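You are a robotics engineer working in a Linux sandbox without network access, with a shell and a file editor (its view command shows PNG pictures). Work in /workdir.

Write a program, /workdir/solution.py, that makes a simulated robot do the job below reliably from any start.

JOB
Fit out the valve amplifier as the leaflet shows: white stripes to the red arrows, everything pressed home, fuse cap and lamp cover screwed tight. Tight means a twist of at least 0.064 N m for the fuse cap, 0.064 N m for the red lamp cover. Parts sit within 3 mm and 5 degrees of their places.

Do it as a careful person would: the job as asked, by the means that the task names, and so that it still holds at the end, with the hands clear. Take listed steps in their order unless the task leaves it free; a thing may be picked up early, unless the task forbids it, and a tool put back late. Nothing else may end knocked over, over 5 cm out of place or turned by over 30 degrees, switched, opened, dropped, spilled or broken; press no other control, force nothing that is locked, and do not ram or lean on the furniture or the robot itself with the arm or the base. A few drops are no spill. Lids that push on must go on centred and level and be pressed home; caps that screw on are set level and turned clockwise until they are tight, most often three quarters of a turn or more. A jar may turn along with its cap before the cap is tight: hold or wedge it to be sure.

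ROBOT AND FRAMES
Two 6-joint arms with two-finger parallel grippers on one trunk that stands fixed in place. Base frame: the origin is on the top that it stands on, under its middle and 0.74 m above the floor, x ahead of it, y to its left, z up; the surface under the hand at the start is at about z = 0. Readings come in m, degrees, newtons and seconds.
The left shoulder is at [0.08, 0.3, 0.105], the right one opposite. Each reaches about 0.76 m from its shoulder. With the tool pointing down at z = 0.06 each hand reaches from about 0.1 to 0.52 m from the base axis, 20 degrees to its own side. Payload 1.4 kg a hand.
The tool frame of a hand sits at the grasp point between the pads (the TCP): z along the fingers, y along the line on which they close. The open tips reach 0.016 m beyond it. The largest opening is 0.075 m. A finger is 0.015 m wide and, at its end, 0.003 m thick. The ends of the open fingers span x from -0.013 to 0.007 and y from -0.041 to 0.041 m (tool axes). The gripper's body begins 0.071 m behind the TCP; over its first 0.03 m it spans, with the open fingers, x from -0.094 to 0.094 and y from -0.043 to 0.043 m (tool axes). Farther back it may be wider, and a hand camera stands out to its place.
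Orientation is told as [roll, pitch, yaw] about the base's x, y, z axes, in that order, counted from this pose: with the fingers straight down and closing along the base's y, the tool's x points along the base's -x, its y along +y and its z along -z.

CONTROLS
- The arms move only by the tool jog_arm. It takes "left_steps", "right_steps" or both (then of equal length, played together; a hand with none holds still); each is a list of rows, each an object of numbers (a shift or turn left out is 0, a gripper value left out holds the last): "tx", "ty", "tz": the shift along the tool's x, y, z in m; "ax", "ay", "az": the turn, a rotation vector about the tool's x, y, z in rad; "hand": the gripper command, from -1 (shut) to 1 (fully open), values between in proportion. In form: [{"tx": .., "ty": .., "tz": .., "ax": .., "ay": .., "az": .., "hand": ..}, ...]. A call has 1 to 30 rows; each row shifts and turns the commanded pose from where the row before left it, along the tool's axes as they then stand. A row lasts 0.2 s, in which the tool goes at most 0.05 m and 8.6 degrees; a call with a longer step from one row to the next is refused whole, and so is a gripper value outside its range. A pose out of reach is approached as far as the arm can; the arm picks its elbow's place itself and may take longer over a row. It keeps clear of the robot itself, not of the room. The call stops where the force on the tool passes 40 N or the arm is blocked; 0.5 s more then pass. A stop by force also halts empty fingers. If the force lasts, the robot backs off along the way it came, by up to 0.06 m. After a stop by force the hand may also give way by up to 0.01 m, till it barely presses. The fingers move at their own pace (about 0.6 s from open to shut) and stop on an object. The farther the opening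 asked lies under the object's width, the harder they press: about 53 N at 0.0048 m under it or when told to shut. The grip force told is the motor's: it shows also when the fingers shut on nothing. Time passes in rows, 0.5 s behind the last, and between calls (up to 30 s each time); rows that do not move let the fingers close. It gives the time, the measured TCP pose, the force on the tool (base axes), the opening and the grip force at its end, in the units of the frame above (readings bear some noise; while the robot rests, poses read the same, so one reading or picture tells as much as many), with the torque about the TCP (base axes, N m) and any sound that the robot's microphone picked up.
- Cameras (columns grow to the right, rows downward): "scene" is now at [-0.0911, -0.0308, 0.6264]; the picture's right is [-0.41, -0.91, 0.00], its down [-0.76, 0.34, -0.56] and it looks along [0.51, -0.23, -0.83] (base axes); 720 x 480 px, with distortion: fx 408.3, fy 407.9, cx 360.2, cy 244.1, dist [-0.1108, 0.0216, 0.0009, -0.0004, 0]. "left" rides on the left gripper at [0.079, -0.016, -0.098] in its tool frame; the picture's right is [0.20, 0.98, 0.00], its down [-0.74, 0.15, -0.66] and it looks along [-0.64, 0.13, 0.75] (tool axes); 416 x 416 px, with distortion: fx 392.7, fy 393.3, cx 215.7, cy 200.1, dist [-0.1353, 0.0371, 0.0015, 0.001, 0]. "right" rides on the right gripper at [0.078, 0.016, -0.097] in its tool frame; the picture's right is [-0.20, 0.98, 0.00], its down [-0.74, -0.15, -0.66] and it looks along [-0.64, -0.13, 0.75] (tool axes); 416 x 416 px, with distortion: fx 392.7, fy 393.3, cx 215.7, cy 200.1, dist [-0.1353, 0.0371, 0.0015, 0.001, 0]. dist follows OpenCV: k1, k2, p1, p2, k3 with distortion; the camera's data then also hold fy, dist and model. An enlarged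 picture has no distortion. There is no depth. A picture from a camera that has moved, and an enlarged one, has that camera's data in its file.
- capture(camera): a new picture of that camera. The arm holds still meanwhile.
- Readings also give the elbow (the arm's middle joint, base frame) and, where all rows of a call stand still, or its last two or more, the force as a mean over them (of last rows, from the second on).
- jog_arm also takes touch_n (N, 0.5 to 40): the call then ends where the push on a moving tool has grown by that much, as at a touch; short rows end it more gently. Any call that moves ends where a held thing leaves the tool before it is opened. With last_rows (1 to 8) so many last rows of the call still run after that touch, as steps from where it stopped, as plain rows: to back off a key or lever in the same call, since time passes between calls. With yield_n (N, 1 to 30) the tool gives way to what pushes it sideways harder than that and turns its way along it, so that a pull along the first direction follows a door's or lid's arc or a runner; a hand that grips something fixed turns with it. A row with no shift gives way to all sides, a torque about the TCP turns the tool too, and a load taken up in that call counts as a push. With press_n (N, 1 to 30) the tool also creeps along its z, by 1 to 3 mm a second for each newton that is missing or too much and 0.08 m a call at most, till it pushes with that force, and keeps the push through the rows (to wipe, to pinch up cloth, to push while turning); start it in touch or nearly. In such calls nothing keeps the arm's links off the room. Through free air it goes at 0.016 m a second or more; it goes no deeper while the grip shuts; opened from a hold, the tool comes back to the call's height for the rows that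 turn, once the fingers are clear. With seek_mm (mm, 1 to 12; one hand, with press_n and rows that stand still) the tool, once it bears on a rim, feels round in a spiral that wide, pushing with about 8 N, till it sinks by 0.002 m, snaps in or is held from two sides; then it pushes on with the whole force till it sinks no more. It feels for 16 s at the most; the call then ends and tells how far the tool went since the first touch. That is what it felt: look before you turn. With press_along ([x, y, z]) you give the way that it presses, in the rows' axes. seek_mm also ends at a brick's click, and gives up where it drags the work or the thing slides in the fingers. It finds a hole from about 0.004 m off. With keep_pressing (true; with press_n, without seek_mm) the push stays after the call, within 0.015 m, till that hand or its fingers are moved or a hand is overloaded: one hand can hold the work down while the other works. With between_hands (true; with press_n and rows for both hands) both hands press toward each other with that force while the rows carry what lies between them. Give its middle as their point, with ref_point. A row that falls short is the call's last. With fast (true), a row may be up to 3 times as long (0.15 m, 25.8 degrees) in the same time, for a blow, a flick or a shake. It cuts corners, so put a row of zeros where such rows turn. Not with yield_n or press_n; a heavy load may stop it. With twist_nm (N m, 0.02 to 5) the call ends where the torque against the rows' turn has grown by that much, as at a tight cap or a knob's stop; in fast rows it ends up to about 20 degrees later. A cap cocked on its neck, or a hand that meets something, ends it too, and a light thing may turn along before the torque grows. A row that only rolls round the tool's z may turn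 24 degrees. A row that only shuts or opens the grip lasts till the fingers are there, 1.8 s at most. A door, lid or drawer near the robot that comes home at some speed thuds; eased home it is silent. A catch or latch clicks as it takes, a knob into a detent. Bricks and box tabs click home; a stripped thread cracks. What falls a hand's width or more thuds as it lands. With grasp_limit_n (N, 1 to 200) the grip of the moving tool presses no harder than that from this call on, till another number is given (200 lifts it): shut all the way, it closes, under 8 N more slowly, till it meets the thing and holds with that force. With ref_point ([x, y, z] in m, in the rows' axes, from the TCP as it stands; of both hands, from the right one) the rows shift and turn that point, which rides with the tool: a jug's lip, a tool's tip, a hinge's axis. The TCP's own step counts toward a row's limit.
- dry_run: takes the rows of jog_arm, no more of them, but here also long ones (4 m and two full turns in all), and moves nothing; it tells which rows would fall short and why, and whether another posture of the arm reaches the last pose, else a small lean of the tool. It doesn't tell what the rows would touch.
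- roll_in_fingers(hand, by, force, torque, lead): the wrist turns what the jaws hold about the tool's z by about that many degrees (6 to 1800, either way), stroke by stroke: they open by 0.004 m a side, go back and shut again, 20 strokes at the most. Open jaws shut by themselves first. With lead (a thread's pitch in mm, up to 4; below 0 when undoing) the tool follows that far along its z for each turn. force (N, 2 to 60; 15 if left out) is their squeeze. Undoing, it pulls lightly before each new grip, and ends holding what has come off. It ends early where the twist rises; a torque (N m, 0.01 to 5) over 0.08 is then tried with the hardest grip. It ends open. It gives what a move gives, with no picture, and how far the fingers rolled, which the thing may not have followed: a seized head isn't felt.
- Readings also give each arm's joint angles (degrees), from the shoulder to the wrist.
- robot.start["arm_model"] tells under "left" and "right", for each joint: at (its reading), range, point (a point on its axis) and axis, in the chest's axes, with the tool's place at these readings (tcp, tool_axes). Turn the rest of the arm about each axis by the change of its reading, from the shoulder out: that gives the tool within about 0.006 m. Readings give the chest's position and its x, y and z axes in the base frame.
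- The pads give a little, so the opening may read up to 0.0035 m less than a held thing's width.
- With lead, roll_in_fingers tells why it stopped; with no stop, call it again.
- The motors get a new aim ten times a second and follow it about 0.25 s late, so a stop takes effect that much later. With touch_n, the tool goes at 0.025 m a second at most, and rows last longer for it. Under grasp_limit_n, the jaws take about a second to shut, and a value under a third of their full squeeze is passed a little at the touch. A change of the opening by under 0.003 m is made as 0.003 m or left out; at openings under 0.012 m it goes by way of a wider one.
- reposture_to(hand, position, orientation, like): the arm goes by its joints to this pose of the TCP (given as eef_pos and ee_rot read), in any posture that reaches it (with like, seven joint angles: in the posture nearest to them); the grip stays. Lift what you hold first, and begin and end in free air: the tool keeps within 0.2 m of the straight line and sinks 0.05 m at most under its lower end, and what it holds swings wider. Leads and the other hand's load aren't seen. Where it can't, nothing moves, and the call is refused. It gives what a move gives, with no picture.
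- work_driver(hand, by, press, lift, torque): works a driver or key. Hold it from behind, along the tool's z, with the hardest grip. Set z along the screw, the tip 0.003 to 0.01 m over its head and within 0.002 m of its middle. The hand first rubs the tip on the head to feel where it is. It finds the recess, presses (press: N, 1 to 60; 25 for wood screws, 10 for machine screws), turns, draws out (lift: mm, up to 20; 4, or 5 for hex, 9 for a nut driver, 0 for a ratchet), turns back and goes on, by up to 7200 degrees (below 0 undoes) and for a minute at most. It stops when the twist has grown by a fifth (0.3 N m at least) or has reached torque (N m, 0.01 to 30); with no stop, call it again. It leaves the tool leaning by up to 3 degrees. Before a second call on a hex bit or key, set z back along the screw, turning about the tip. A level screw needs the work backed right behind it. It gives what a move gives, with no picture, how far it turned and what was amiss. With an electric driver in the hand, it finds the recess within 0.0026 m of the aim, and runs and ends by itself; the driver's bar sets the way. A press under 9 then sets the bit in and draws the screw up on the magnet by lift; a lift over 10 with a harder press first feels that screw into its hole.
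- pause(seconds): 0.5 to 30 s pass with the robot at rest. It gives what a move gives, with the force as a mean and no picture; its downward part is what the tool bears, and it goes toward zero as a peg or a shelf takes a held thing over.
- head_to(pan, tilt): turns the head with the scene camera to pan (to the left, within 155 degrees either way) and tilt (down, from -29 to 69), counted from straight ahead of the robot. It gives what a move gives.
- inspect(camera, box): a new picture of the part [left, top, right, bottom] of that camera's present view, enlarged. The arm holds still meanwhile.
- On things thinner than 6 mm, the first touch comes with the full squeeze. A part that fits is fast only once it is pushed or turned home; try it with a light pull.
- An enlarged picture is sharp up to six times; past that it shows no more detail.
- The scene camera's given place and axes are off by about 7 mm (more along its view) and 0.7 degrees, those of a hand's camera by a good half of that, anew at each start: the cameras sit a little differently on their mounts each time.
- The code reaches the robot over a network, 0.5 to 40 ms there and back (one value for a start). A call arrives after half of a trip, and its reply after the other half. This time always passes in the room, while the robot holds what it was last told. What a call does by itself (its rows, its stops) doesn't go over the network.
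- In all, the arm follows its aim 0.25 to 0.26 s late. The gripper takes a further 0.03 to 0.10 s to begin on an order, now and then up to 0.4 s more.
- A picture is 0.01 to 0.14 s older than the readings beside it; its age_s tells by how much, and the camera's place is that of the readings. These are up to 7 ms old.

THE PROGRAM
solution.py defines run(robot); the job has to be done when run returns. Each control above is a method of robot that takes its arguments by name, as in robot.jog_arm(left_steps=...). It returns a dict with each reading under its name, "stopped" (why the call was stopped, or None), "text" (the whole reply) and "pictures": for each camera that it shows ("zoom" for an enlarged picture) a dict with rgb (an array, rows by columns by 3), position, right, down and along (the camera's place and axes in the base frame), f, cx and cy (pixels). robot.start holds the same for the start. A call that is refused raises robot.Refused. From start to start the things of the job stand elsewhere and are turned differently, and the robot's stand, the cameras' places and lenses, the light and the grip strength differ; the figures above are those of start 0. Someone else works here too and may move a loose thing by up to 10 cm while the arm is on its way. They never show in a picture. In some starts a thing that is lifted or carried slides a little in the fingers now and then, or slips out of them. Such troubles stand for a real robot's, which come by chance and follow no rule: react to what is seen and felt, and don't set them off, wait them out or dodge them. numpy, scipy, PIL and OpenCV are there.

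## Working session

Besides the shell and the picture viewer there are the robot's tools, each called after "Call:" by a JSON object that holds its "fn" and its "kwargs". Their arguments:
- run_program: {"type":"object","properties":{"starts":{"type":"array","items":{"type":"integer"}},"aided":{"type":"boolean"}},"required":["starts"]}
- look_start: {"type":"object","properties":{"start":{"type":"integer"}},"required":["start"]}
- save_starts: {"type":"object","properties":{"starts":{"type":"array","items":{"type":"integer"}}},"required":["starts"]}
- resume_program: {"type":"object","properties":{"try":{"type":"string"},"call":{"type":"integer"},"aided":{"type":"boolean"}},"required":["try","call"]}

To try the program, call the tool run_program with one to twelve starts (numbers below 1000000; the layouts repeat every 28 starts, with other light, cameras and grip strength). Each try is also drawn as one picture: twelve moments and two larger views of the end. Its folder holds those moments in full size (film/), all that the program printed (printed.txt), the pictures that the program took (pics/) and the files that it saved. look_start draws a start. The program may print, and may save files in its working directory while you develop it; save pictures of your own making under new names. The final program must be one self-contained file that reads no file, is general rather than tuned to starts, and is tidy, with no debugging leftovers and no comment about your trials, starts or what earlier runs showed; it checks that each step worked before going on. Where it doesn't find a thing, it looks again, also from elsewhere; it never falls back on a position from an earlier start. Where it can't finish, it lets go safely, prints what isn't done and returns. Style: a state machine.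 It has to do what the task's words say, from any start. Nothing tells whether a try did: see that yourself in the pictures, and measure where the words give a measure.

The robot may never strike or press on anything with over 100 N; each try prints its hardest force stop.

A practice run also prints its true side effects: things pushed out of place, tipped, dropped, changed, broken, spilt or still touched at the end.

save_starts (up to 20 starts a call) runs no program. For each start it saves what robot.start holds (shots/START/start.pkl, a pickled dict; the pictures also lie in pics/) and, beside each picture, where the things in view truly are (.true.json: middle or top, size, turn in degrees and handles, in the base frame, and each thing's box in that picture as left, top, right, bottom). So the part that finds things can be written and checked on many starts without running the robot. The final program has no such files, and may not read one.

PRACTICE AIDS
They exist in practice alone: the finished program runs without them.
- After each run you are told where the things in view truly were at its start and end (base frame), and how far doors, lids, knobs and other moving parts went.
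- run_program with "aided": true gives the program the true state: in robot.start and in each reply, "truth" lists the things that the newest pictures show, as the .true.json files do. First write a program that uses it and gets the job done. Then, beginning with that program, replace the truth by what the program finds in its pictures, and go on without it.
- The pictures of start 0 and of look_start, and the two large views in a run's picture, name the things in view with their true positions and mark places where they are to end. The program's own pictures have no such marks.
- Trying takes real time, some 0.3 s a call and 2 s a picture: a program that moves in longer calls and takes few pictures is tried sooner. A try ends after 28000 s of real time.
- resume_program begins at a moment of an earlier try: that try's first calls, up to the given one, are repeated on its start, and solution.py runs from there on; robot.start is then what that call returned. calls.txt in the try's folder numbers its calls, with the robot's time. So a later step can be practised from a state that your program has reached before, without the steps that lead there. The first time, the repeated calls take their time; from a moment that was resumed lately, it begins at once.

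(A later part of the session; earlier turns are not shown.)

```bash
cd /workdir; cat src/65_edges.py
```

```text
# ----------------------------------------------------------------------------
# Measuring a part exactly by its edges
# ----------------------------------------------------------------------------

@dataclass
class Contour:
    """What shows as edges: rims, and the sides of opaque and of clear stretches. All are (height, radius) in mm."""

    opaque: list
    rims: list
    clear: tuple = ()

    def edges(self, eye, spacing):
        """Points on the edges that show from a place in the part's frame, and the ways in which the edges run."""
        eye, points, runs = eye / MM, [], []
        for line in (*self.opaque, *self.clear):
            for (z0, r0), (z1, r1) in zip(line, line[1:]):
                slope = (r1 - r0) / (z1 - z0)
                cosine = (r0 + slope * (eye[2] - z0)) / np.hypot(*eye[:2])
                count = round((z1 - z0) * np.hypot(*unit(eye - z0 * UP)[:2]) / spacing / (1 + (line in self.clear)))
                for angle in heading(eye) + np.array([1, -1]) * np.arccos(cosine) if abs(cosine) < 1 else ():
                    out, rise = np.array([np.cos(angle), np.sin(angle), 0]), (np.arange(count)[:, None] + 0.5) / max(count, 1) * (z1 - z0)
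                    points.append((r0 + slope * rise) * out + (z0 + rise) * UP)
                    runs.append(np.tile(unit(slope * out + UP), (count, 1)))
        for z, radius in self.rims:
            ring = circle(int(5 * radius / spacing))
            points.append(radius * ring + z * UP)
            runs.append(np.cross(UP, ring))
        points, runs = np.concatenate(points), np.concatenate(runs)
        rays, shows = eye - points, np.ones(len(points), bool)
        nearest = -np.sum(points[:, :2] * rays[:, :2], 1) / np.sum(rays[:, :2] ** 2, 1)
        for heights, radii in map(np.transpose, self.opaque):
            levels = np.clip(heights, heights[0] + 0.01, heights[-1] - 0.01)
            shares = np.column_stack([nearest, (levels - points[:, 2:]) / (rays[:, 2:] + 1e-9)])
            x, y, z = np.moveaxis(points[:, None] + shares[..., None] * rays[:, None], -1, 0)
            shows &= ~np.any((shares > 0) & (np.hypot(x, y) < np.interp(z, heights, radii, 0, 0) - 0.1), 1)
        return points[shows] * MM, runs[shows]


def valve_contour(base_top, micas, getter, glass):
    base, discs = [(14, 12.7), (15, 14.3), (base_top, 14.3)], [[(z - 0.3, 10.7), (z + 0.3, 10.7)] for z in micas]
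    return Contour([base, *discs, getter], base + [getter[0]] + [(z, 10.7) for z in micas], [[(base_top, 12.8)] + glass])


CONTOURS = {
    TALL: valve_contour(32.4, (43.4, 80.5), [(92.8, 14), (97.4, 10.8), (99.4, 4)],
                        [(37, 16), (89.9, 15.9), (94.8, 14.3), (98.5, 9), (100, 3)]),
    RECTIFIER: valve_contour(36.5, (48, 92), [(104.2, 12), (108.7, 10.7), (111, 3)],
                             [(43.4, 14), (76.8, 19.3), (88, 16.5), (94.6, 13.1), (104, 12.8), (109, 10.8)]),
    SHORT: valve_contour(32.4, (44, 57.2), [(72, 10.3), (73.8, 7.5), (75.2, 3)], [(36.6, 13.7), (67.2, 13.8), (71.3, 12), (74.2, 7.7), (76, 3)]),
    CAPACITOR: Contour([[(14, 12.7), (15, 14.3), (28, 14.3)], [(28, 15.7), (29, 16.9), (80.3, 16.9), (82, 14.6)]],
                       [(14, 12.7), (15, 14.3), (28, 15.7), (29, 16.9), (82, 14.6), (82, 13.5)]),
    SHIELD: Contour([[(0, 17.6), (7.3, 17.6), (9, 17.15), (67.9, 17.15), (70, 15.2)]],
                    [(0, 17.6), (0, 16.4), (67.9, 17.15), (70, 15.2), (70, 7.5)]),
    KNOB: Contour([[(0, 11.65), (3, 11.65)], [(3, 10.2), (16.2, 9.1), (17, 8.15)]], [(0, 11.65), (3, 11.65), (17, 8.15)]),
    COVER: Contour([[(0, 9.9), (12, 9.8), (13, 8.6), (20.3, 8.3), (24, 5.8), (25.3, 2.8)]], [(0, 9.9), (0, 7)]),
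    CAP: Contour([[(0, 10.05), (16, 10.05), (18, 8.6)]], [(0, 10.05), (18, 8.6)]),
    BULB: Contour([[(0, 4.45), (14, 4.45)], [(14, 4.55), (22.5, 4.75), (26, 3.3)]], [(0, 4.45), (14, 4.55), (26, 3.3)]),
    FUSE: Contour([[(0, 3.15), (6, 3.15)], [(6, 2.95), (26, 2.95)], [(26, 3.15), (32, 3.15)]], [(0, 3.15), (6, 3.15), (26, 3.15), (32, 3.15)]),
    FUSE_IN_STAND: Contour([[(0, 9), (11.7, 9)], [(12, 2.95), (26, 2.95)], [(26, 3.15), (32, 3.15)]], [(0, 9), (11.7, 9), (26, 3.15), (32, 3.15)]),
    FUSE_POST: Contour([[(0, 9.5), (19.1, 9.5)], [(20, 6.55), (25.2, 6.55)]], [(19.1, 9.5), (20, 6.55), (25.2, 6.55), (25.2, 3.3)]),
    SOCKET: Contour([[(0, 16.05), (3.5, 16.05)]], [(3.5, 16.05)]),
    SHAFT: Contour([[(2, 3), (13, 3)]], [(2, 3), (13, 3)]),
    LAMP_POST: Contour([[(0, 9.5), (7, 9.5)], [(7, 6.6), (13, 6.6)]], [(6.8, 9.5), (13, 6.6), (13.5, 5.3)]),
}


def edges_across(sight, pixels, normals, reach):
    """For each pixel, how far off along its normal the strongest edges lie, and how clear they are."""
    steps, along = np.arange(-int(reach) - 3, int(reach) + 4), normals[:, ::-1] * (1, -1)
    lines = np.mean([sample(sight.rgb, pixels[:, None] + steps[:, None] * normals[:, None] + side * along[:, None]) for side in (-1.2, 0, 1.2)], 0)
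    slope = np.linalg.norm(lines[:, 2:] - lines[:, :-2], axis=-1)
    before, here, after = slope[:, :-2], slope[:, 1:-1], slope[:, 2:]
    clear = np.where((here > before) & (here >= after), np.tanh((here / np.sqrt(lines[:, 2:-2].mean(-1) + 10)) ** 2 / 3), 0)
    places = steps[2:-2] + 0.5 * (before - after) / np.minimum(before - 2 * here + after, -1e-6)
    best = np.argsort(-clear * np.exp(-0.5 * (steps[2:-2] / reach) ** 2), axis=1)[:, :6]
    return np.take_along_axis(places, best, 1), np.take_along_axis(clear, best, 1)


def fit_edges(sight, kind, frame, pivot, moves):
    """Fits a part to the edges in a picture; returns its frame and the share of its edges that are met.

    The moves are shifts and turns about the pivot by which it may well be off.
    """
    picture, total, scale = sight.picture, np.zeros(len(moves)), sight.picture.scale_at(pivot)
    fine, chance = max(0.00015 / scale, 0.6), np.random.default_rng(0)

    def moved(offsets):
        return pose(place=pivot) @ from_step(offsets @ moves) @ pose(place=-pivot) @ frame

    for doubt in (1.0, 0.15):
        now = moved(total)
        local, runs = CONTOURS[kind].edges(apply(inverse(now), sight.eye), max(kind.radius / MM / 14, 0.4))
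        points = apply(now, local)
        shows = sight.sees(points)
        if shows.sum() < 20:
            return frame, 0.0
        points, runs = points[shows], runs[shows] @ now[:3, :3].T
        pixels = picture.project(points)
        normals = unit(picture.project(points + 1e-4 * runs) - pixels)[:, ::-1] * (1, -1)
        shifts = moves[:, None, :3] + np.cross(moves[:, None, 3:], points - pivot)
        effects = np.sum((picture.project(points + 0.01 * shifts) - pixels) * normals, -1) / 0.01
        spread = doubt * np.percentile(np.linalg.norm(effects, axis=0), 80)
        places, clear = edges_across(sight, pixels, normals, 2.5 * spread + 3 * fine)
        offsets = doubt * chance.normal(size=(int(50 * doubt), len(moves))) * np.linspace(0, 1.5, int(50 * doubt))[:, None]
        for width in np.geomspace(max(0.4 * spread, 1.5 * fine), fine, 10):
            votes = clear * np.exp(-0.5 * ((places - (offsets @ effects)[..., None]) / width) ** 2)
            weights = votes / (votes.sum(-1, keepdims=True) + 0.2) * 25 / len(points) / width ** 2
            normal = np.einsum("mn,in,jn->mij", weights.sum(-1), effects, effects) + np.eye(len(moves))
            offsets = np.linalg.solve(normal, ((weights * places).sum(-1) @ effects.T - total)[..., None])[..., 0]
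        met = votes.max(-1).mean(1)
        best = np.argmax(met - 0.005 * np.sum((offsets + total) ** 2, 1))
        total = total + offsets[best]
    return moved(total), float(met[best]) * min(shows.mean() / 0.3, 1)


def fit_near(sight, kind, frame, pivot, moves, starts, judge=lambda *fit: fit):
    """The best fit from the frame itself and from some starts, which are given as multiples of the moves."""
    fits = []
    for offsets in [np.zeros(len(moves)), *starts]:
        step = offsets @ moves
        start = pose(place=pivot) @ from_step(step) @ pose(place=-pivot) @ frame
        fitted, met = judge(*fit_edges(sight, kind, start, pivot + step[:3], moves))
        fits.append((met - 0.03 * offsets.any(), fitted, met))
    return max(fits, key=lambda fit: fit[0])[1:]


def end_on(sight, part, reach):
    """The moves that show if a camera looks along a long part from close by, which are mostly those across its view; else None."""
    ray = unit(part.middle - sight.eye)
    if part.kind.length > 0.05 and abs(ray @ part.frame[:3, 2]) > END_ON and sight.picture.scale_at(part.middle) < 0.0005:
        return np.array([reach, reach, 0.4 * reach, 1 * DEG, 1 * DEG, 0])[:, None] * np.kron(np.eye(2), along_axis(ray, ray)[:3, :3].T)
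    return None


def base_share(sight, kind, frame):
    """How much a valve's base has its own colour, as far as it is in view."""
    if not kind.stripe:
        return 1.0
    points = apply(frame, np.linspace(*kind.stripe, 4)[:, None, None] * MM * UP + 0.0143 * circle(24))
    shows = sight.sees(points) & (circle(24) @ frame[:3, :3].T @ unit(sight.eye - points.mean((0, 1))) > 0.4)
    shares = sight.share(sight.picture.project(points), COLOURS.index(kind.look[3][2]))
    return (shares[shows].sum() + 3) / (shows.sum() + 3)


def refit(sight, bench, part, reach=0.003):
    """Fits a resting part anew, either way round if that is still in doubt; returns how surely it shows."""
    kind, fits = FUSE_IN_STAND if part.in_stand else part.kind, []
    across = end_on(sight, part, reach) if part.examined else None
    moves = np.diag([reach, reach, 0.0015, 1 * DEG, 1 * DEG, 0 if part.stands else reach / kind.length]) if across is None else across
    for way in (1,) if part.oriented or part.stands or across is not None else (1, -1):
        start = along_axis(*bench.rested(part, way)[::-1])
        frame, met = fit_near(sight, kind, start, part.middle, moves, 1.8 * circle(4) @ np.eye(3, 6))
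        if part.examined and met < part.kind.least:
            wider = fit_near(sight, kind, start, part.middle, moves, 3.6 * circle(10) @ np.eye(3, 6))[0]
            wider, better = fit_edges(sight, kind, wider, part.middle, moves)
            frame, met = (wider, better) if better > met + 0.03 else (frame, met)
        fits.append((frame, met * min(base_share(sight, kind, frame) / 0.3, 1)))
    fits.sort(key=lambda fit: -fit[1])
    frame, met = fits[0]
    if met > DOUBTFUL * part.kind.least:
        part.move_to(frame[:3, 3], frame[:3, 2])
        part.oriented |= met > part.kind.least and (len(fits) > 1 and met - fits[1][1] > 0.12 or part.stands)
        study(sight, part)
    return met


def pinched(kind, grip):
    """How a part sits in the tool's frame once the pads have centred it and squared it up, and the height at which they hold it."""
    foot, axis = grip[:3, 3], grip[:3, 2].copy()
    crosswise = abs(axis[1]) < 0.6
    height = np.clip((np.array([0, 0, TIP_Z - 0.005]) - foot) @ axis, 0, kind.length) if crosswise else kind.length / 2
    pinch = (foot + height * axis) * (1, 0, 1)
    axis = unit(axis * (1, not crosswise, 1))
    return along_axis(axis, pinch - height * axis, grip[:3, 0]), height


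def fit_held(sight, part, tool):
    """Fits a part between the fingers, as it was or else as it has slid; returns the share of its edges that are met."""
    kind, squared = part.kind, pinched(part.kind, inverse(tool) @ part.frame)
    pinch, least, skew = apply(tool @ squared[0], squared[1] * UP), DOUBTFUL * kind.least, 4 * DEG if kind.length > 0.05 else 10 * DEG
    ways, across = np.kron(np.eye(2), tool[:3, :3].T), abs(unit(part.middle - sight.eye) @ part.frame[:3, 2]) > END_ON
    still = np.array([0.0008, 0.0004, 0.0008, 0.7 * DEG, 1 * DEG, 0.7 * DEG])[:, None] * ways
    slid = np.array([0.003, 0.0005, 0.003, 1.5 * DEG, 5 * DEG, 1.5 * DEG])[:, None] * ways
    if across:
        still[3::2] = slid[3::2] = 0
        still[:3, :3] -= 0.7 * np.outer(still[:3, :3] @ part.frame[:3, 2], part.frame[:3, 2])

    def likely(frame, met):
        grip = inverse(tool) @ frame
        square, height = pinched(kind, grip)
        off = np.linalg.norm(apply(grip, height * UP) - apply(square, height * UP)) > 0.003 or grip[:3, 2] @ square[:3, 2] < np.cos(skew)
        return (part.frame, min(met, 0.6 * kind.least)) if off else (frame, met)

    frame, met = likely(*fit_edges(sight, kind, part.frame, pinch, still))
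    near = 1.8 * np.vstack([np.eye(6)[::2], -np.eye(6)[::2]])
    far = [(x, 0, z, 0, turn, 0) for x, z, turn in itertools.product((-3, 0, 3), (-3, 0, 3), (-4, 0, 4))]
    for starts in (near, np.array(far)):
        other, better = fit_near(sight, kind, tool @ squared[0], pinch, slid, starts, likely)
        if better > max(met + (0.15 if across else 0.05), least):
            frame, met = other, better
        if met > least:
            part.move_to(frame[:3, 3], frame[:3, 2])
            break
    return met
```

```bash
cd /workdir; cat src/70_plan.py
```

```text
# ----------------------------------------------------------------------------
# Planning how a part gets to its seat, by way of rests where it is gripped anew
# ----------------------------------------------------------------------------

PARK = np.array([0, -45, 100, 20, 90, 0]) * DEG
SPINS = 24
SPIN_STEP = 2 * np.pi / SPINS
LEANS = np.array([0] + [sign * lean for lean in (8, 16, 24, 32, 40, 45, 50, 55, 60, 68, 79, 90, 105, 120) for sign in (1, -1)]) * DEG
FINGER_ROOM, LEAST_GAP, LEAST_MARGIN, HOVER = 0.005, 0.003, 3 * DEG, 0.035
HOPELESS, ARC_STEP = 20.0, 8 * DEG
DECK_RESTS = [(-0.066, -0.045), (0.03, 0.155), (0.0, -0.168)]
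RACK_RESTS = [(-0.062, 0.0), (0.062, 0.0)]
TRAY_RESTS = [(x, y) for x in (-0.045, 0.02, 0.085) for y in (-0.04, 0.04)]


@functools.cache
def grasps_of(kind):
    """The ways to hold a part: for each the side, the opening and the tool's pose in the part's frame.

    The fingers close across the axis. With no lean they point down along it; the hand's camera is on the x side.
    """
    heights, solids, grasps = np.linspace(0, kind.length, 100), Part(kind, pose()).solids(), []
    for height, lean in itertools.product(np.array(kind.holds) * MM, LEANS):
        bite = np.clip(kind.radius_at(height) - 0.006, 0.002, 0.006)
        tool = pose(axis_turn(1, lean) @ np.diag([1, -1, -1]), (0, 0, height)) @ pose(place=(0, 0, bite - TIP_Z))
        x, _, z = apply(inverse(tool), heights[:, None] * UP).T
        radius = kind.radius_at(heights[(z < TIP_Z) & (z > -0.04) & (x < FINGER_EDGE_X) & (x > finger_back(z))]).max()
        for side in SIDES:
            palm = hand_spheres(side, 0)
            palm = palm[palm[:, 2] < -0.06]
            if radius < kind.radius_at(height) + 0.0012 and gaps(solids, apply(tool, palm[:, :3]), palm[:, 3], floor=False) > 0.006:
                grasps.append((side, 2 * (kind.radius + FINGER_ROOM), tool))
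    return grasps


def margins(calibration, side, joints):
    return joint_margin(joints - calibration.joint_errors(side, np.zeros(6)))


def empty_hand(side, opening, solids):
    """A router for the open hand while the other arm is parked."""
    return Router(side, solids + idle_arm(other_side(side), PARK), hand_spheres(side, opening))


def room_for(calibration, router, tools):
    """The gap round the arm at tool poses; -1 where it does not reach."""
    joints = joints_for(router.side, tools)
    good = margins(calibration, router.side, joints) > LEAST_MARGIN / 2
    room = np.full(good.shape, -1.0)
    room[good] = router.gaps(joints[good])
    return room


def way_off(calibration, router, tool, length):
    """The shift, between the fingers, by which the tool best gets clear from a pose, and the least gap on that way."""
    back, inward = -tool[:3, 2], unit((arm_root(router.side) - tool[:3, 3]) * (1, 1, 0))
    ways = np.array([back, back + 0.5 * UP, back + 2 * UP, UP, UP + 0.5 * inward, back + UP + inward, back + 0.5 * inward, back + 2 * inward])
    ways = length * unit(ways - np.outer(ways @ tool[:3, 1], tool[:3, 1]))
    shares = np.array([0.15, 0.4, 0.7, 1.0])
    room = room_for(calibration, router, shifted(tool, ways[:, None] * shares[:, None]))
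    best = np.argmax(np.minimum(room, 0.002 + 0.01 * shares).sum(1) + 3 * np.minimum(room.min(1), 0.003) - 0.0002 * np.arange(len(ways)))
    return ways[best], room[best].min()


def way_from(calibration, bench, part, side, opening, tool):
    """The same for the open hand, so far that it is well clear of the part."""
    router, hand = empty_hand(side, opening, bench.obstacles([part]) + part.solids()), hand_spheres(side, opening)
    way = None
    for length in (HOVER, 0.05, 0.065, 0.08):
        longer, room = way_off(calibration, router, tool, length)
        if way is not None and room < 0:
            break
        way = longer
        if gaps(part.solids(), apply(shifted(tool, way), hand[:, :3]), hand[:, 3], floor=False) > 0.009:
            break
    return way, room


@dataclass(eq=False)
class Rest:
    """A pose in which a part may be, but for its spin, and how far it has to be lifted from there."""

    frame: np.ndarray
    lift: float = 0.02
    cost: float = 0.0


class Hole(Rest):
    """A rest in the rack, which a valve finds as it does a seat."""

    rim = RACK_TOP - 0.002
    ledges, play, slide, slant = (rim,), 0.0008, 0.0065, 20 * DEG


@dataclass
class Pick:
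    """How a part is taken: the open hand comes to the tool pose from that pose shifted by the way."""

    cost: float
    side: str
    opening: float
    tool: np.ndarray
    way: np.ndarray


def rest_of(part):
    """The rest in which a part is, and its spin there."""
    if part.stands:
        return Rest(part.frame, max(part.depth + 0.007, 0.02)), 0
    frame = along_axis(part.frame[:3, 2], part.frame[:3, 3])
    return Rest(frame), round(heading((inverse(frame) @ part.frame)[:3, 0]) / SPIN_STEP)


def free_rests(bench, part, solids):
    """Places where a part can be put down: lying on the mat, standing on something flat, or in the rack."""
    kind, spots = part.kind, level_grid((0.1, 0.56), (-0.8, 0.7), 0.0, 0.025).reshape(-1, 3)
    spots = spots[on_mat(bench.chassis, spots, 0.08)]
    room = np.min([gaps(solids, spots[:, None] + height * UP, 0.0, floor=False) for height in (0.003, 0.03)], 0)
    reach = np.min([abs(np.linalg.norm(spots - arm_root(side) * (1, 1, 0), axis=1) - 0.3) for side in SIDES], 0)
    merit, rests = np.where((room > min(kind.length / 2 + 0.012, FAR - 0.001)) & (reach < 0.2), room - 0.1 * reach, -np.inf), []
    for _ in range(14):
        spot = spots[np.argmax(merit)]
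        if np.isinf(merit.max()):
            break
        merit[np.linalg.norm(spots - spot, axis=1) < 0.08] = -np.inf
        feet, axes = bench.laid(kind, np.tile(spot, (12, 1)), heading(circle(12)))
        rests += [Rest(along_axis(axis, foot), cost=0.2) for foot, axis in zip(feet, axes)]
        if kind.radius > 0.004 and not kind.stripe:
            rests.append(Rest(pose(place=spot), cost=0.1))
    raised = [Hole(bench.rack @ flat_pose(*hole, 0, RACK_FOOT), 0.032, 0.3) for hole in RACK_HOLES if kind.stripe]
    for frame, top, places in ((bench.chassis, DECK_Z, DECK_RESTS), (bench.rack, RACK_TOP, RACK_RESTS), (bench.tray, TRAY_TOP, TRAY_RESTS)):
        raised += [Rest(frame @ flat_pose(*place, 0, top), cost=0.3) for place in places if 0.006 < kind.radius < 0.012]
    above = [rest.frame[:3, 3] + (rest.lift - 0.02 + kind.radius + 0.012) * UP for rest in raised]
    return rests + list(itertools.compress(raised, gaps(solids, np.reshape(above, (-1, 1, 3)), kind.radius, floor=False) > 0.006))


def crowding(gap):
    return 0.8 * np.clip(1.3 - gap / 0.01, 0, 1) ** 2 + 0.15 * np.clip(1 - gap / 0.03, 0, 1)


class Reaches:
    """All the ways in which an arm can hold a part at some rests; the fields are arrays of equal length."""

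    def __init__(self, calibration, solids, part, rests, grasps, slant=0.15):
        frames, lifts = np.reshape([rest.frame for rest in rests], (-1, 4, 4)), np.array([rest.lift for rest in rests])
        holds = spun(np.arange(SPINS) * SPIN_STEP)[:, None] @ np.array([tool for _, _, tool in grasps])
        upward = np.einsum("ri,sgij->rsgj", frames[:, 2, :3], holds[..., :3, 1:3])
        level = (upward[..., 1] < -0.45) & (abs(upward[..., 0]) < slant)
        cameras = np.array([tool @ calibration.mount(side) for side, _, tool in grasps])[:, :3, 3]
        end_on, rows = abs(unit(cameras - UP * part.kind.length / 2)[:, 2]) > END_ON, []
        for side, opening in sorted({grasp[:2] for grasp in grasps}):
            rest, spin, grasp = np.nonzero(level & [grasp[:2] == (side, opening) for grasp in grasps])
            tools = frames[rest] @ holds[spin, grasp]
            joints, above = (joints_for(side, shifted(tools, share * lifts[rest, None] * UP)) for share in (0, 1))
            margin = np.minimum(margins(calibration, side, joints), margins(calibration, side, above))
            good, router = np.flatnonzero(margin > LEAST_MARGIN), empty_hand(side, opening, solids)
            for batch in np.array_split(good, 1 + len(good) // 400):
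                gap = router.gaps(joints[batch])
                cost = crowding(gap) + 0.2 * np.clip(1 - margin[batch] / (15 * DEG), 0, 1) + 0.25 * (1 + tools[batch, 2, 2])
                cost += abs(tools[batch, 2, 1]) + 0.3 * end_on[grasp[batch]] + part.dislike(side, joints[batch])
                rows.append(np.column_stack([rest[batch], spin[batch], grasp[batch], cost, joints[batch]])[gap > LEAST_GAP])
        table = np.concatenate(rows)
        self.rest, self.spin, self.grasp = table[:, :3].T.astype(int)
        self.cost, self.joints = table[:, 3], table[:, 4:]

    def least(self, rows, count, values):
        """For each row and spin, the least of these ways' costs added to a table's values at the opposite spin."""
        best = np.full((count, SPINS), np.inf)
        np.minimum.at(best, rows, self.cost[:, None] + np.take_along_axis(values, (self.spin[:, None] - np.arange(SPINS)) % SPINS, 1))
        return best


def detour(posture, joints):
    """The cost of getting from where the arm is; it makes a new plan keep to the last one."""
    return 0.3 * np.tanh(sweep(posture, joints) / 8)


class TightSpot:
    """The search for some hold on a part that is too far away or too close to other things for the plain ones.

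    A hold is given by the tool's three angles, the height on the part, how far the fingertips pass
    its axis, where across the pads that lies, how much the way in is steeper than the tool, and how
    much nearer one finger comes to the part than the other.
    """

    def __init__(self, calibration, solids, part, side, posture, haste):
        self.calibration, self.part, self.side, self.posture, self.haste = calibration, part, side, posture, haste
        kind, self.router = part.kind, empty_hand(side, 0.0, solids)
        self.low = np.array([-75 * DEG, -60 * DEG, -np.pi, 0.018 if kind.stripe else 0.003, 0.0015, -0.01, 0.0, -kind.radius / 4])
        self.high = np.array([75 * DEG, 60 * DEG, np.pi, kind.length - 0.004, 0.008, 0.004, 1.5, kind.radius / 4])
        heights = np.union1d(kind.heights, np.linspace(0, kind.length, 9))[:, None, None]
        self.skin = apply(part.frame, (heights * UP + kind.radius_at(heights) * circle(12)).reshape(-1, 3))
        self.shut = hand_spheres(side, 0.0)
        self.parting = hand_spheres(side, 1.0) - self.shut

    def holds(self, values):
        """Tool poses, openings and ways in."""
        pitch, slant, roll, height, bite, across, steeper, aside = np.clip(values, self.low, self.high).T
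        turn = axis_turn(2, heading(self.part.middle - arm_root(self.side))) @ axis_turn(1, pitch) @ axis_turn(0, slant)
        pad = np.column_stack([np.maximum(across, finger_back(TIP_Z - bite) + 0.003), 0 * bite, TIP_Z - bite])
        tools = pose(turn @ axis_turn(2, roll) @ TOOL_DOWN, self.part.point(height)) @ pose(place=-pad)
        x, y, z = np.moveaxis(apply(inverse(tools), self.skin), -1, 0)
        between = (z < TIP_Z + 0.006) & (x < FINGER_EDGE_X + 0.006) & (x > finger_back(z) - 0.006)
        half = np.maximum(np.where(between, abs(y), 0).max(1), self.part.kind.radius_at(height))
        return shifted(tools, aside[:, None] * tools[:, :3, 1]), 2 * (half + 0.0035), HOVER * unit(steeper[:, None] * UP - tools[:, :3, 2])

    def rate(self, values):
        """How good holds are, and their least gaps."""
        tools, openings, ways = self.holds(values)
        skew = np.arcsin(np.minimum(abs(tools[:, :3, 1] @ self.part.frame[:3, 2]), 1))
        path = joints_for(self.side, shifted(tools, np.array([0, 0.5, 1])[:, None, None] * ways))
        good = (margins(self.calibration, self.side, path).min(0) > LEAST_MARGIN) & (openings < FULL_OPENING)
        good &= (skew < 25 * DEG) | (self.part.kind.length < 0.03)
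        palm, room = self.shut[self.shut[:, 2] < -0.06], np.full(len(values), -1.0)
        if good.any():
            self.router.on_tool = self.shut + self.parting * openings[good, None, None]
            room[good] = np.min([self.router.gaps(joints[good]) for joints in path]
                                + [gaps(self.part.solids(), apply(tools[good], palm[:, :3]), palm[:, 3], floor=False)], 0)
        merit = np.minimum(room, 0.007) + 0.8 * np.clip(values[:, 4], 0, 0.005) - 0.007 * np.minimum(skew, 100 * DEG - skew)
        bother = 0.01 * self.haste * detour(self.posture, path[2]) + 0.003 * self.part.dislike(self.side, path[0])
        lean = np.arccos(np.clip(-tools[:, :3, 2] @ self.part.frame[:3, 2], -1, 1))
        if self.part.kind.length < 0.05:
            bother += 0.004 * np.clip(lean - 50 * DEG, 0, 50 * DEG) + 0.1 * abs(values[:, 3] - self.part.kind.holds[-1] * MM)
        return merit - np.nan_to_num(bother) - 0.002 * abs(tools[:, 2, 1]) - 0.6 * abs(values[:, 7]), room

    def picks(self):
        """Some good holds that differ from one another; after setbacks, a light brush against other things is put up with."""
        values = np.random.default_rng(self.part.setbacks).uniform(self.low, self.high, (6000, len(self.low)))
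        least = 0.0005 - 0.001 * min(self.part.setbacks, 3)
        merits, found = self.rate(values)[0], []
        spread = (self.high - self.low) * (0.06, 0.06, 0.025, 0.15, 0.2, 0.2, 0.2, 0.2)
        while len(found) < 6 and merits.max() > -0.5:
            seed = values[np.argmax(merits)]
            merits[np.linalg.norm(values[:, :3] - seed[:3], axis=1) < 0.5] = -1
            found.append(seed + climb(lambda offsets, _: self.rate(seed + offsets)[0], spread, 8, 64))
        holds = zip(*self.rate(np.array(found)), *self.holds(np.array(found))) if found else ()
        return [Pick(HOPELESS / 2 - 100 * merit, self.side, opening, tool, way) for merit, room, tool, opening, way in holds if room > least]


class Plan:
    """What it costs to bring a part to one of some seats, from each rest and each grasp, at each spin of its stripe.

    Rests keep clear of the later solids, which are those of the parts still to be seated.
    """

    def __init__(self, calibration, bench, part, seats, later):
        self.calibration, self.bench, self.part, self.seats, self.later = calibration, bench, part, seats, later
        kind, solids = part.kind, bench.obstacles([part]) + later
        self.grasps = grasps_of(kind)
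        self.rests = free_rests(bench, part, solids)
        between = Reaches(calibration, solids, part, self.rests, self.grasps)
        self.to_seat = np.full((len(self.grasps), SPINS), np.inf)
        ways = self.seat_ways(self.grasps)
        np.minimum.at(self.to_seat, (ways.grasp, ways.spin), ways.cost)
        if not kind.stripe:
            self.to_seat[:] = self.to_seat.min(1, keepdims=True)
        self.by_rest = np.full(self.to_seat.shape, np.inf)
        for _ in range(4):
            onward = between.least(between.rest, len(self.rests), np.minimum(self.to_seat, self.by_rest)[between.grasp])
            self.from_rest = np.minimum(onward, HOPELESS) + np.array([1 + rest.cost for rest in self.rests])[:, None]
            self.by_rest = between.least(between.grasp, len(self.grasps), self.from_rest[between.rest])

    def seat_ways(self, grasps):
        kind = self.part.kind
        rests = [Rest(seat.frame(self.bench.chassis), seat.lift) for seat in self.seats]
        ways = Reaches(self.calibration, self.bench.obstacles([self.part]), self.part, rests, grasps)
        lean = np.array([np.arctan2(-tool[0, 2], -tool[2, 2]) for _, _, tool in grasps])[ways.grasp]
        ways.cost += 4 * (abs(lean - 12 * DEG) / (45 * DEG)) ** 2
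        foot = apply(inverse(np.array([tool @ self.calibration.mount(side) for side, _, tool in grasps])), [(0, 0, -self.seats[0].view)])[:, 0]
        ways.cost += 6 * np.maximum(-foot[:, 1] / foot[:, 2] - 0.36, 0)[ways.grasp]
        if kind.stripe:
            turn = abs(wrap(ways.spin * SPIN_STEP))
            ways.cost += np.where((turn < 50 * DEG) & (lean > -20 * DEG), 0.3 * turn, np.inf)
        return ways

    def pick(self, may_seat, rig, haste=1):
        """How the part is best taken from where it is, or None; the more haste, the nearer to where the arms stand."""
        rest, spin = rest_of(self.part)
        solids, postures = self.bench.obstacles([self.part]), {side: rig.joints(side) for side in SIDES}
        ways = Reaches(self.calibration, solids, self.part, [rest], self.grasps, 0.3)
        onward = np.minimum(self.to_seat, self.by_rest) if may_seat else self.by_rest
        now = np.array([postures[side] for side, _, _ in self.grasps])[ways.grasp]
        costs = ways.cost + onward[ways.grasp, (ways.spin - spin) % SPINS] + haste * detour(now, ways.joints)
        for index in np.argsort(costs)[:min(25, np.sum(costs < HOPELESS))]:
            side, opening, _ = self.grasps[ways.grasp[index]]
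            tool = tool_pose(side, ways.joints[index])
            way, room = way_from(self.calibration, self.bench, self.part, side, opening, tool)
            if room > 0.002 and rig.would_reach(side, tool):
                return Pick(costs[index], side, opening, tool, way)
        picks = [pick for side in SIDES for pick in TightSpot(self.calibration, solids, self.part, side, postures[side], haste).picks()]
        return next((pick for pick in sorted(picks, key=lambda pick: pick.cost) if rig.would_reach(pick.side, pick.tool)), None)

    def puts(self, side, opening, grip, may_seat, may_rack):
        """The seats and rests for a part that is held so, best first, each with the part's pose there."""
        spin = heading(inverse(grip)[:3, 1]) + np.pi / 2
        whole, choices = round(spin / SPIN_STEP), []
        if may_seat:
            turn = whole * SPIN_STEP if self.part.kind.stripe else spin
            ways = self.seat_ways([(side, opening, spun(-turn) @ inverse(grip))])
            costs = np.where((ways.spin == whole % SPINS) | (not self.part.kind.stripe), ways.cost, np.inf)
            choices += [(cost, self.seats[rest], self.seats[rest].frame(self.bench.chassis) @ spun(at * SPIN_STEP - turn))
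                        for cost, rest, at in zip(costs, ways.rest, ways.spin)]
        solids = self.bench.obstacles([self.part])
        router = empty_hand(side, opening, solids)
        for rests, later in ((self.rests, self.later), (self.rests, []), (self.tipped_rests(), [])):
            ways = Reaches(self.calibration, solids + later, self.part, rests, [(side, opening, spun(-spin) @ inverse(grip))], 0.75)
            costs = ways.cost + (self.from_rest[ways.rest, (ways.spin - whole) % SPINS] if rests is self.rests else 0)
            choices += [(cost, rests[rest], rests[rest].frame @ spun(at * SPIN_STEP - spin))
                        for cost, rest, at in zip(costs, ways.rest, ways.spin) if may_rack or not isinstance(rests[rest], Hole)]
            for cost, place, frame in sorted((choice for choice in choices if np.isfinite(choice[0])), key=lambda choice: choice[0])[:40]:
                column = shifted(frame @ inverse(grip), np.linspace(0, place.lift, 5)[:, None] * UP)
                if room_for(self.calibration, router, column).min() > 0.001:
                    yield place, frame
            choices = []

    def tipped_rests(self):
        """Poses on the mat from which the part falls over into a rest, for a hold that allows nothing better."""
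        rests = []
        for rest, tip in itertools.product(self.rests, (-50 * DEG, -25 * DEG, 25 * DEG, 50 * DEG)):
            if abs(rest.frame[2, 2]) < 0.8 and (abs(tip) < 30 * DEG or self.part.kind.length < 0.05):
                frame = rest.frame @ pose(axis_turn(1, tip))
                middle = apply(rest.frame, UP * self.part.kind.length / 2) - apply(frame, UP * self.part.kind.length / 2)
                rests.append(Rest(shifted(frame, np.append(middle[:2], 0.0015 - Part(self.part.kind, frame).corners()[:, 2].min()))))
        return rests


def pressing_hold(calibration, bench, part):
    """How the fingertips best come down on the top of a part in its seat; or None."""
    kind = part.kind
    opening = 2 * (kind.radius_at(kind.length - 0.003) - 0.0045)
    tools = pose(axis_turn(1, LEANS[:11]) @ np.diag([1, -1, -1]), kind.length * UP) @ pose(place=-TIP_Z * UP)
    grasps = [(side, opening, tool) for side in SIDES for tool in tools]
    ways = Reaches(calibration, bench.obstacles([part]), part, [Rest(part.frame, 0.01)], grasps)
    costs = ways.cost + 6 * (np.tile(LEANS[:11], 2)[ways.grasp] - 8 * DEG) ** 2
    for index in np.argsort(costs)[:25]:
        side = grasps[ways.grasp[index]][0]
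        tool = tool_pose(side, ways.joints[index])
        way, room = way_from(calibration, bench, part, side, opening, shifted(tool, 0.004 * UP))
        if room > 0.002:
            return Pick(costs[index], side, opening, tool, way)
    return None


def turning_hold(calibration, bench, part):
    """The hold on a cap in which it can be turned farthest, and the tool's poses clockwise from there; or None for both."""
    spins, holds = -np.arange(0, 2 * np.pi - 0.01, ARC_STEP), []
    for side, opening, grasp in grasps_of(part.kind):
        tools = pose(place=part.frame[:3, 3]) @ spun(spins) @ grasp
        room = room_for(calibration, empty_hand(side, opening, bench.obstacles([part])), tools)
        joints = joints_for(side, tools)
        free = (room > 0.004) & (sweep(joints, np.roll(joints, 1, 0)) < 3) & (grasp[2, 2] < -0.6)
        for first in np.flatnonzero(free):
            arc = (first + np.arange(min(np.argmin(np.roll(free, -first)), 20))) % len(spins)
            if len(arc) > 3:
                cost = 20 / len(arc) + crowding(room[arc].min()) + 3 * (1 + grasp[2, 2]) + part.dislike(side, joints[first])
                holds.append((cost, side, opening, tools[arc]))
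    for cost, side, opening, tools in sorted(holds, key=lambda hold: hold[0])[:25]:
        way, room = way_from(calibration, bench, part, side, opening, tools[0])
        if room > 0.002:
            return Pick(cost, side, opening, tools[0], way), tools
    return None, None
```

```bash
cd /workdir; cat src/30_rig.py
```

```text
# ----------------------------------------------------------------------------
# The robot, moved in true (calibrated) poses
# ----------------------------------------------------------------------------

FULL_OPENING = 0.075
ROW_SECONDS = 0.2
JOINT_LAG, MOST_BEND = 0.3 * DEG, 11 * DEG
STIFFNESS = np.array([85.0, 85.0, 85.0, 12.0, 12.0, 12.0])
ROW_KEYS = ("tx", "ty", "tz", "ax", "ay", "az")
ROW_LIMITS = np.array([0.049, 8.4 * DEG])


def straight_poses(start, end, count):
    """Evenly spaced poses after the start, up to the end."""
    step = step_between(start, end)
    shares = np.arange(1, count + 1)[:, None] / count
    return start @ pose(Rotation.from_rotvec(shares * step[3:]).as_matrix(), shares * step[:3])


def rows_through(poses):
    return [dict(zip(ROW_KEYS, map(float, step))) for step in step_between(np.array(poses[:-1]), np.array(poses[1:]))]


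def bent(side, joints, point, force):
    """What the soft arm has to be told, so that in this posture a point of the tool exerts that force."""
    return joints + slopes(lambda posture: apply(tool_pose(side, posture), point), joints)[1].T @ force / STIFFNESS


class Rig:
    """The arms, the head and the cameras."""

    def __init__(self, robot):
        self.robot, self.reply = robot, robot.start
        self.calibration = Calibration(robot.start)
        self.commanded = {side: read_tool(robot.start, side) for side in SIDES}
        self.lenses = {name: Picture(name, data) for name, data in robot.start["pictures"].items()}
        self.aim = {side: FULL_OPENING for side in SIDES}
        self.stopped, self.heard = set(), ""

    def call(self, control, **arguments):
        try:
            reply = getattr(self.robot, control)(**arguments)
        except self.robot.Refused as refusal:
            raise Trouble(f"{control} was refused: {refusal}") from None
        self.heard += "".join(line for line in reply["text"].splitlines() if line.startswith("heard"))
        if "left_eef_pos" in reply:
            self.reply = reply
            for side in SIDES:
                self.calibration.arm_moved(side, self.read_joints(side))
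        return reply

    def read_joints(self, side):
        joints = joints_for(side, read_tool(self.reply, side))
        told = np.array(self.reply[side + "_joint angles"])[[0, 1, 3, 4, 5, 6]] * DEG
        return joints if np.all(abs(joints - told) < 1 * DEG) else told

    def joints(self, side):
        return self.calibration.true_joints(side, self.read_joints(side))

    def tool(self, side):
        return tool_pose(side, self.joints(side))

    def width(self, side):
        return self.reply[side + "_width"]

    def latches(self):
        """How many more snaps than pops have been heard."""
        return self.heard.count("snap") - self.heard.count("pop")

    def twist(self, side):
        """The torque on the tool about the upright."""
        return self.reply[side + "_ft_torque"][2]

    # Looking

    def turn_head(self, point):
        offset = point - self.lenses["scene"].told[:3, 3]
        tilt = np.arctan2(-offset[2], np.hypot(offset[0], offset[1]))
        self.call("head_to", pan=float(np.clip(heading(offset) / DEG, -150, 150)), tilt=float(np.clip(tilt / DEG, -25, 68)))
        self.calibration.head_moved()
        return self.look("scene")

    def look(self, camera):
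        picture = Picture(camera, self.call("capture", camera=camera)["pictures"][camera])
        self.calibration.locate(picture)
        self.lenses[camera] = picture
        return picture

    def lens(self, camera):
        """The camera as it stands now, for telling where things will show."""
        lens = self.lenses[camera]
        view = Picture.__new__(Picture)
        view.__dict__.update(lens.__dict__)
        if camera != "scene":
            view.told = read_tool(self.reply, camera) @ self.calibration.nominal_mount[camera]
        self.calibration.locate(view)
        return view

    def look_closely(self, camera, points, border=0.01):
        """An enlarged picture of these points, or None if they are out of view."""
        lens, points = self.lens(camera), np.reshape(points, (-1, 3))
        pixels = lens.project(points)
        if pixels.min() < -2000 or not lens.holds(pixels.mean(0), 4):
            return None
        half = (np.ptp(pixels, axis=0) / 2 + border / lens.scale_at(points.mean(0)))
        half = np.maximum(half, lens.size / 12)
        middle = (pixels.min(0) + pixels.max(0)) / 2
        low, high = np.maximum(middle - half, 0), np.minimum(middle + half, lens.size - 1)
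        if np.all(high - low > 0.8 * lens.size):
            return self.look(camera)
        reply = self.call("inspect", camera=camera, box=[int(round(v)) for v in (*low, *high)])
        picture = Picture(camera, reply["pictures"]["zoom"])
        self.calibration.locate(picture)
        return picture

    # Moving

    def jog(self, side, joints, opening=None, **options):
        """Runs through true postures, one for each row. The fingers narrow in the first row or widen in the last."""
        joints = np.reshape(joints, (-1, 6))
        if np.isnan(joints).any():
            raise Trouble("a pose is out of reach")
        anchors = np.unique(np.r_[np.arange(0, len(joints), 5), len(joints) - 1])
        errors = np.array([joints[k] - self.calibration.read_joints(side, joints[k]) for k in anchors])
        errors = np.column_stack([np.interp(np.arange(len(joints)), anchors, column) for column in errors.T])
        poses, limits = [self.commanded[side]], ROW_LIMITS * (3 if options.get("fast") else 1)
        for target in tool_pose(side, np.clip(joints - errors, JOINT_LOW, JOINT_HIGH)):
            sizes = np.linalg.norm(step_between(poses[-1], target).reshape(2, 3), axis=1)
            poses += list(straight_poses(poses[-1], target, 1 + int(max(sizes / limits))))
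        rows = rows_through(poses)
        if opening is not None:
            rows[0 if opening < self.aim[side] else -1]["hand"] = self.grip_command(side, opening)
        for first in range(0, len(rows), 30):
            reply = self.call("jog_arm", **{side + "_steps": rows[first:first + 30]}, **options)
            if reply["stopped"] or "out of reach" in reply["text"]:
                self.commanded[side] = read_tool(reply, side)
                self.stopped.add(side)
                if reply["stopped"]:
                    raise Trouble(f"the {side} arm has stopped: {reply['stopped']}")
                self.relax(side)
                if np.any(np.linalg.norm(step_between(self.commanded[side], poses[-1]).reshape(2, 3), axis=1) > (0.004, 3 * DEG)):
                    raise Astray(f"a pose is out of the {side} arm's reach")
                return
        self.commanded[side] = poses[-1]

    def would_reach(self, side, tool):
        """Whether the robot lets the tool come to a pose, however near to its own body that is."""
        joints = joints_for(side, shifted(tool, 0.002 * unit(arm_root(side) * (1, 1, 0) - tool[:3, 3])))
        if np.isnan(joints).any() or own_arm_gaps(side, joints)[0] > 0.005:
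            return True
        way = np.linspace(self.read_joints(side), self.calibration.read_joints(side, joints), 5)[1:]
        return "no clear posture" not in self.call("dry_run", **{side + "_steps": rows_through([self.commanded[side], *tool_pose(side, way)])})["text"]

    def relax(self, side):
        """After a stop, makes the pose in which the arm stands exactly its commanded one."""
        if side in self.stopped:
            self.stopped.remove(side)
            told, reply = read_tool(self.reply, side), self.reply
            self.call("reposture_to", hand=side, position=reply[side + "_eef_pos"], orientation=reply[side + "_ee_rot"])
            self.commanded[side] = told

    def grip_command(self, side, opening):
        self.aim[side] = float(np.clip(opening, 0, FULL_OPENING))
        return 2 * self.aim[side] / FULL_OPENING - 1

    def set_fingers(self, side, opening, squeeze=200.0):
        self.call("jog_arm", **{side + "_steps": [{"hand": self.grip_command(side, opening)}]}, grasp_limit_n=squeeze)

    def glide(self, side, target, speed=0.08, lead=0.0):
        """Moves the tool in a straight line; the lead is added to the joints to make up for their lag."""
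        start = self.tool(side)
        step = step_between(start, target)
        count = int(np.ceil(max(np.linalg.norm(step[:3]) / (speed * ROW_SECONDS), np.linalg.norm(step[3:]) / (6 * DEG), 1)))
        self.jog(side, joints_for(side, straight_poses(start, target, count)) + lead)

    def lead_toward(self, side, target):
        """By how much the joints have to be told past a pose to get there."""
        return JOINT_LAG * np.clip((joints_for(side, target) - self.joints(side)) / JOINT_LAG, -1, 1)

    def push(self, side, point, force):
        """Bends the soft arm so that a point of the tool pushes straight down; returns how high the point then is."""
        told = self.calibration.true_joints(side, joints_for(side, self.commanded[side]))
        goal = bent(side, self.joints(side), point, -UP * force)
        try:
            self.jog(side, told + np.array([0.4, 0.75, 1, 1])[:, None] * (goal - told))
        except Trouble:
            self.relax(side)
        return apply(self.tool(side), point)[2]

    def most_push(self, side, point):
        """The hardest such push under which the wrist does not give too much."""
        joints = self.joints(side)
        return MOST_BEND / abs(bent(side, joints, point, -UP) - joints).max()

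    def ease(self, side):
        """Takes the push off the arm."""
        told = self.calibration.true_joints(side, joints_for(side, self.commanded[side]))
        self.jog(side, np.linspace(told, self.joints(side), 3)[1:])


class Descent:
    """Brings a point of the tool exactly over a place and lowers it from there.

    Friction leaves each joint short of its aim by a steady amount if it always comes from
    the same side, so each approach starts a little higher and learns from the one before.
    """

    def __init__(self, rig, side, point, target):
        self.rig, self.side, self.point, self.target = rig, side, point, target
        run_up = joints_for(side, shifted(target, 0.007 * UP)) - joints_for(side, target)
        self.run_up = np.copysign(np.maximum(abs(run_up), 0.7 * DEG), run_up)
        self.lead = -JOINT_LAG * np.sign(self.run_up)

    def miss(self):
        return apply(self.rig.tool(self.side), self.point) - apply(self.target, self.point)

    def hover_at(self, target, tolerance):
        self.target, goal = target, joints_for(self.side, target)
        for _ in range(4):
            self.rig.jog(self.side, [goal + self.run_up] * 2 + [goal + share * self.run_up + self.lead for share in (0.4, 0)])
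            self.lead = np.clip(self.lead + goal - self.rig.joints(self.side), -4 * JOINT_LAG, 4 * JOINT_LAG)
            if np.linalg.norm(self.miss()[:2]) < tolerance:
                return

    def sink(self, depth, speed=0.02):
        """Goes down by so much; returns how far the point has stayed above that."""
        start, self.target = self.target, shifted(self.target, -depth * UP)
        poses = straight_poses(start, self.target, int(np.ceil(max(abs(depth) / (speed * ROW_SECONDS), 1))))
        self.rig.jog(self.side, joints_for(self.side, poses) + self.lead)
        return self.miss()[2]

    def feel_down(self, rim, level):
        """Lowers the point in short steps past a rim, till it is held up or at the level; returns how high it then is."""
        for stop in np.unique(np.maximum(rim - np.r_[0.004, np.arange(0.009, 0.08, 0.01)], level - 0.001))[::-1]:
            short = self.sink(max(apply(self.target, self.point)[2] - stop, 0), 0.02 if stop > rim - 0.01 else 0.05)
            if short > 0.0028 and self.sink(0.0025) - short > 0.0012:
                break
        return apply(self.rig.tool(self.side), self.point)[2]
```

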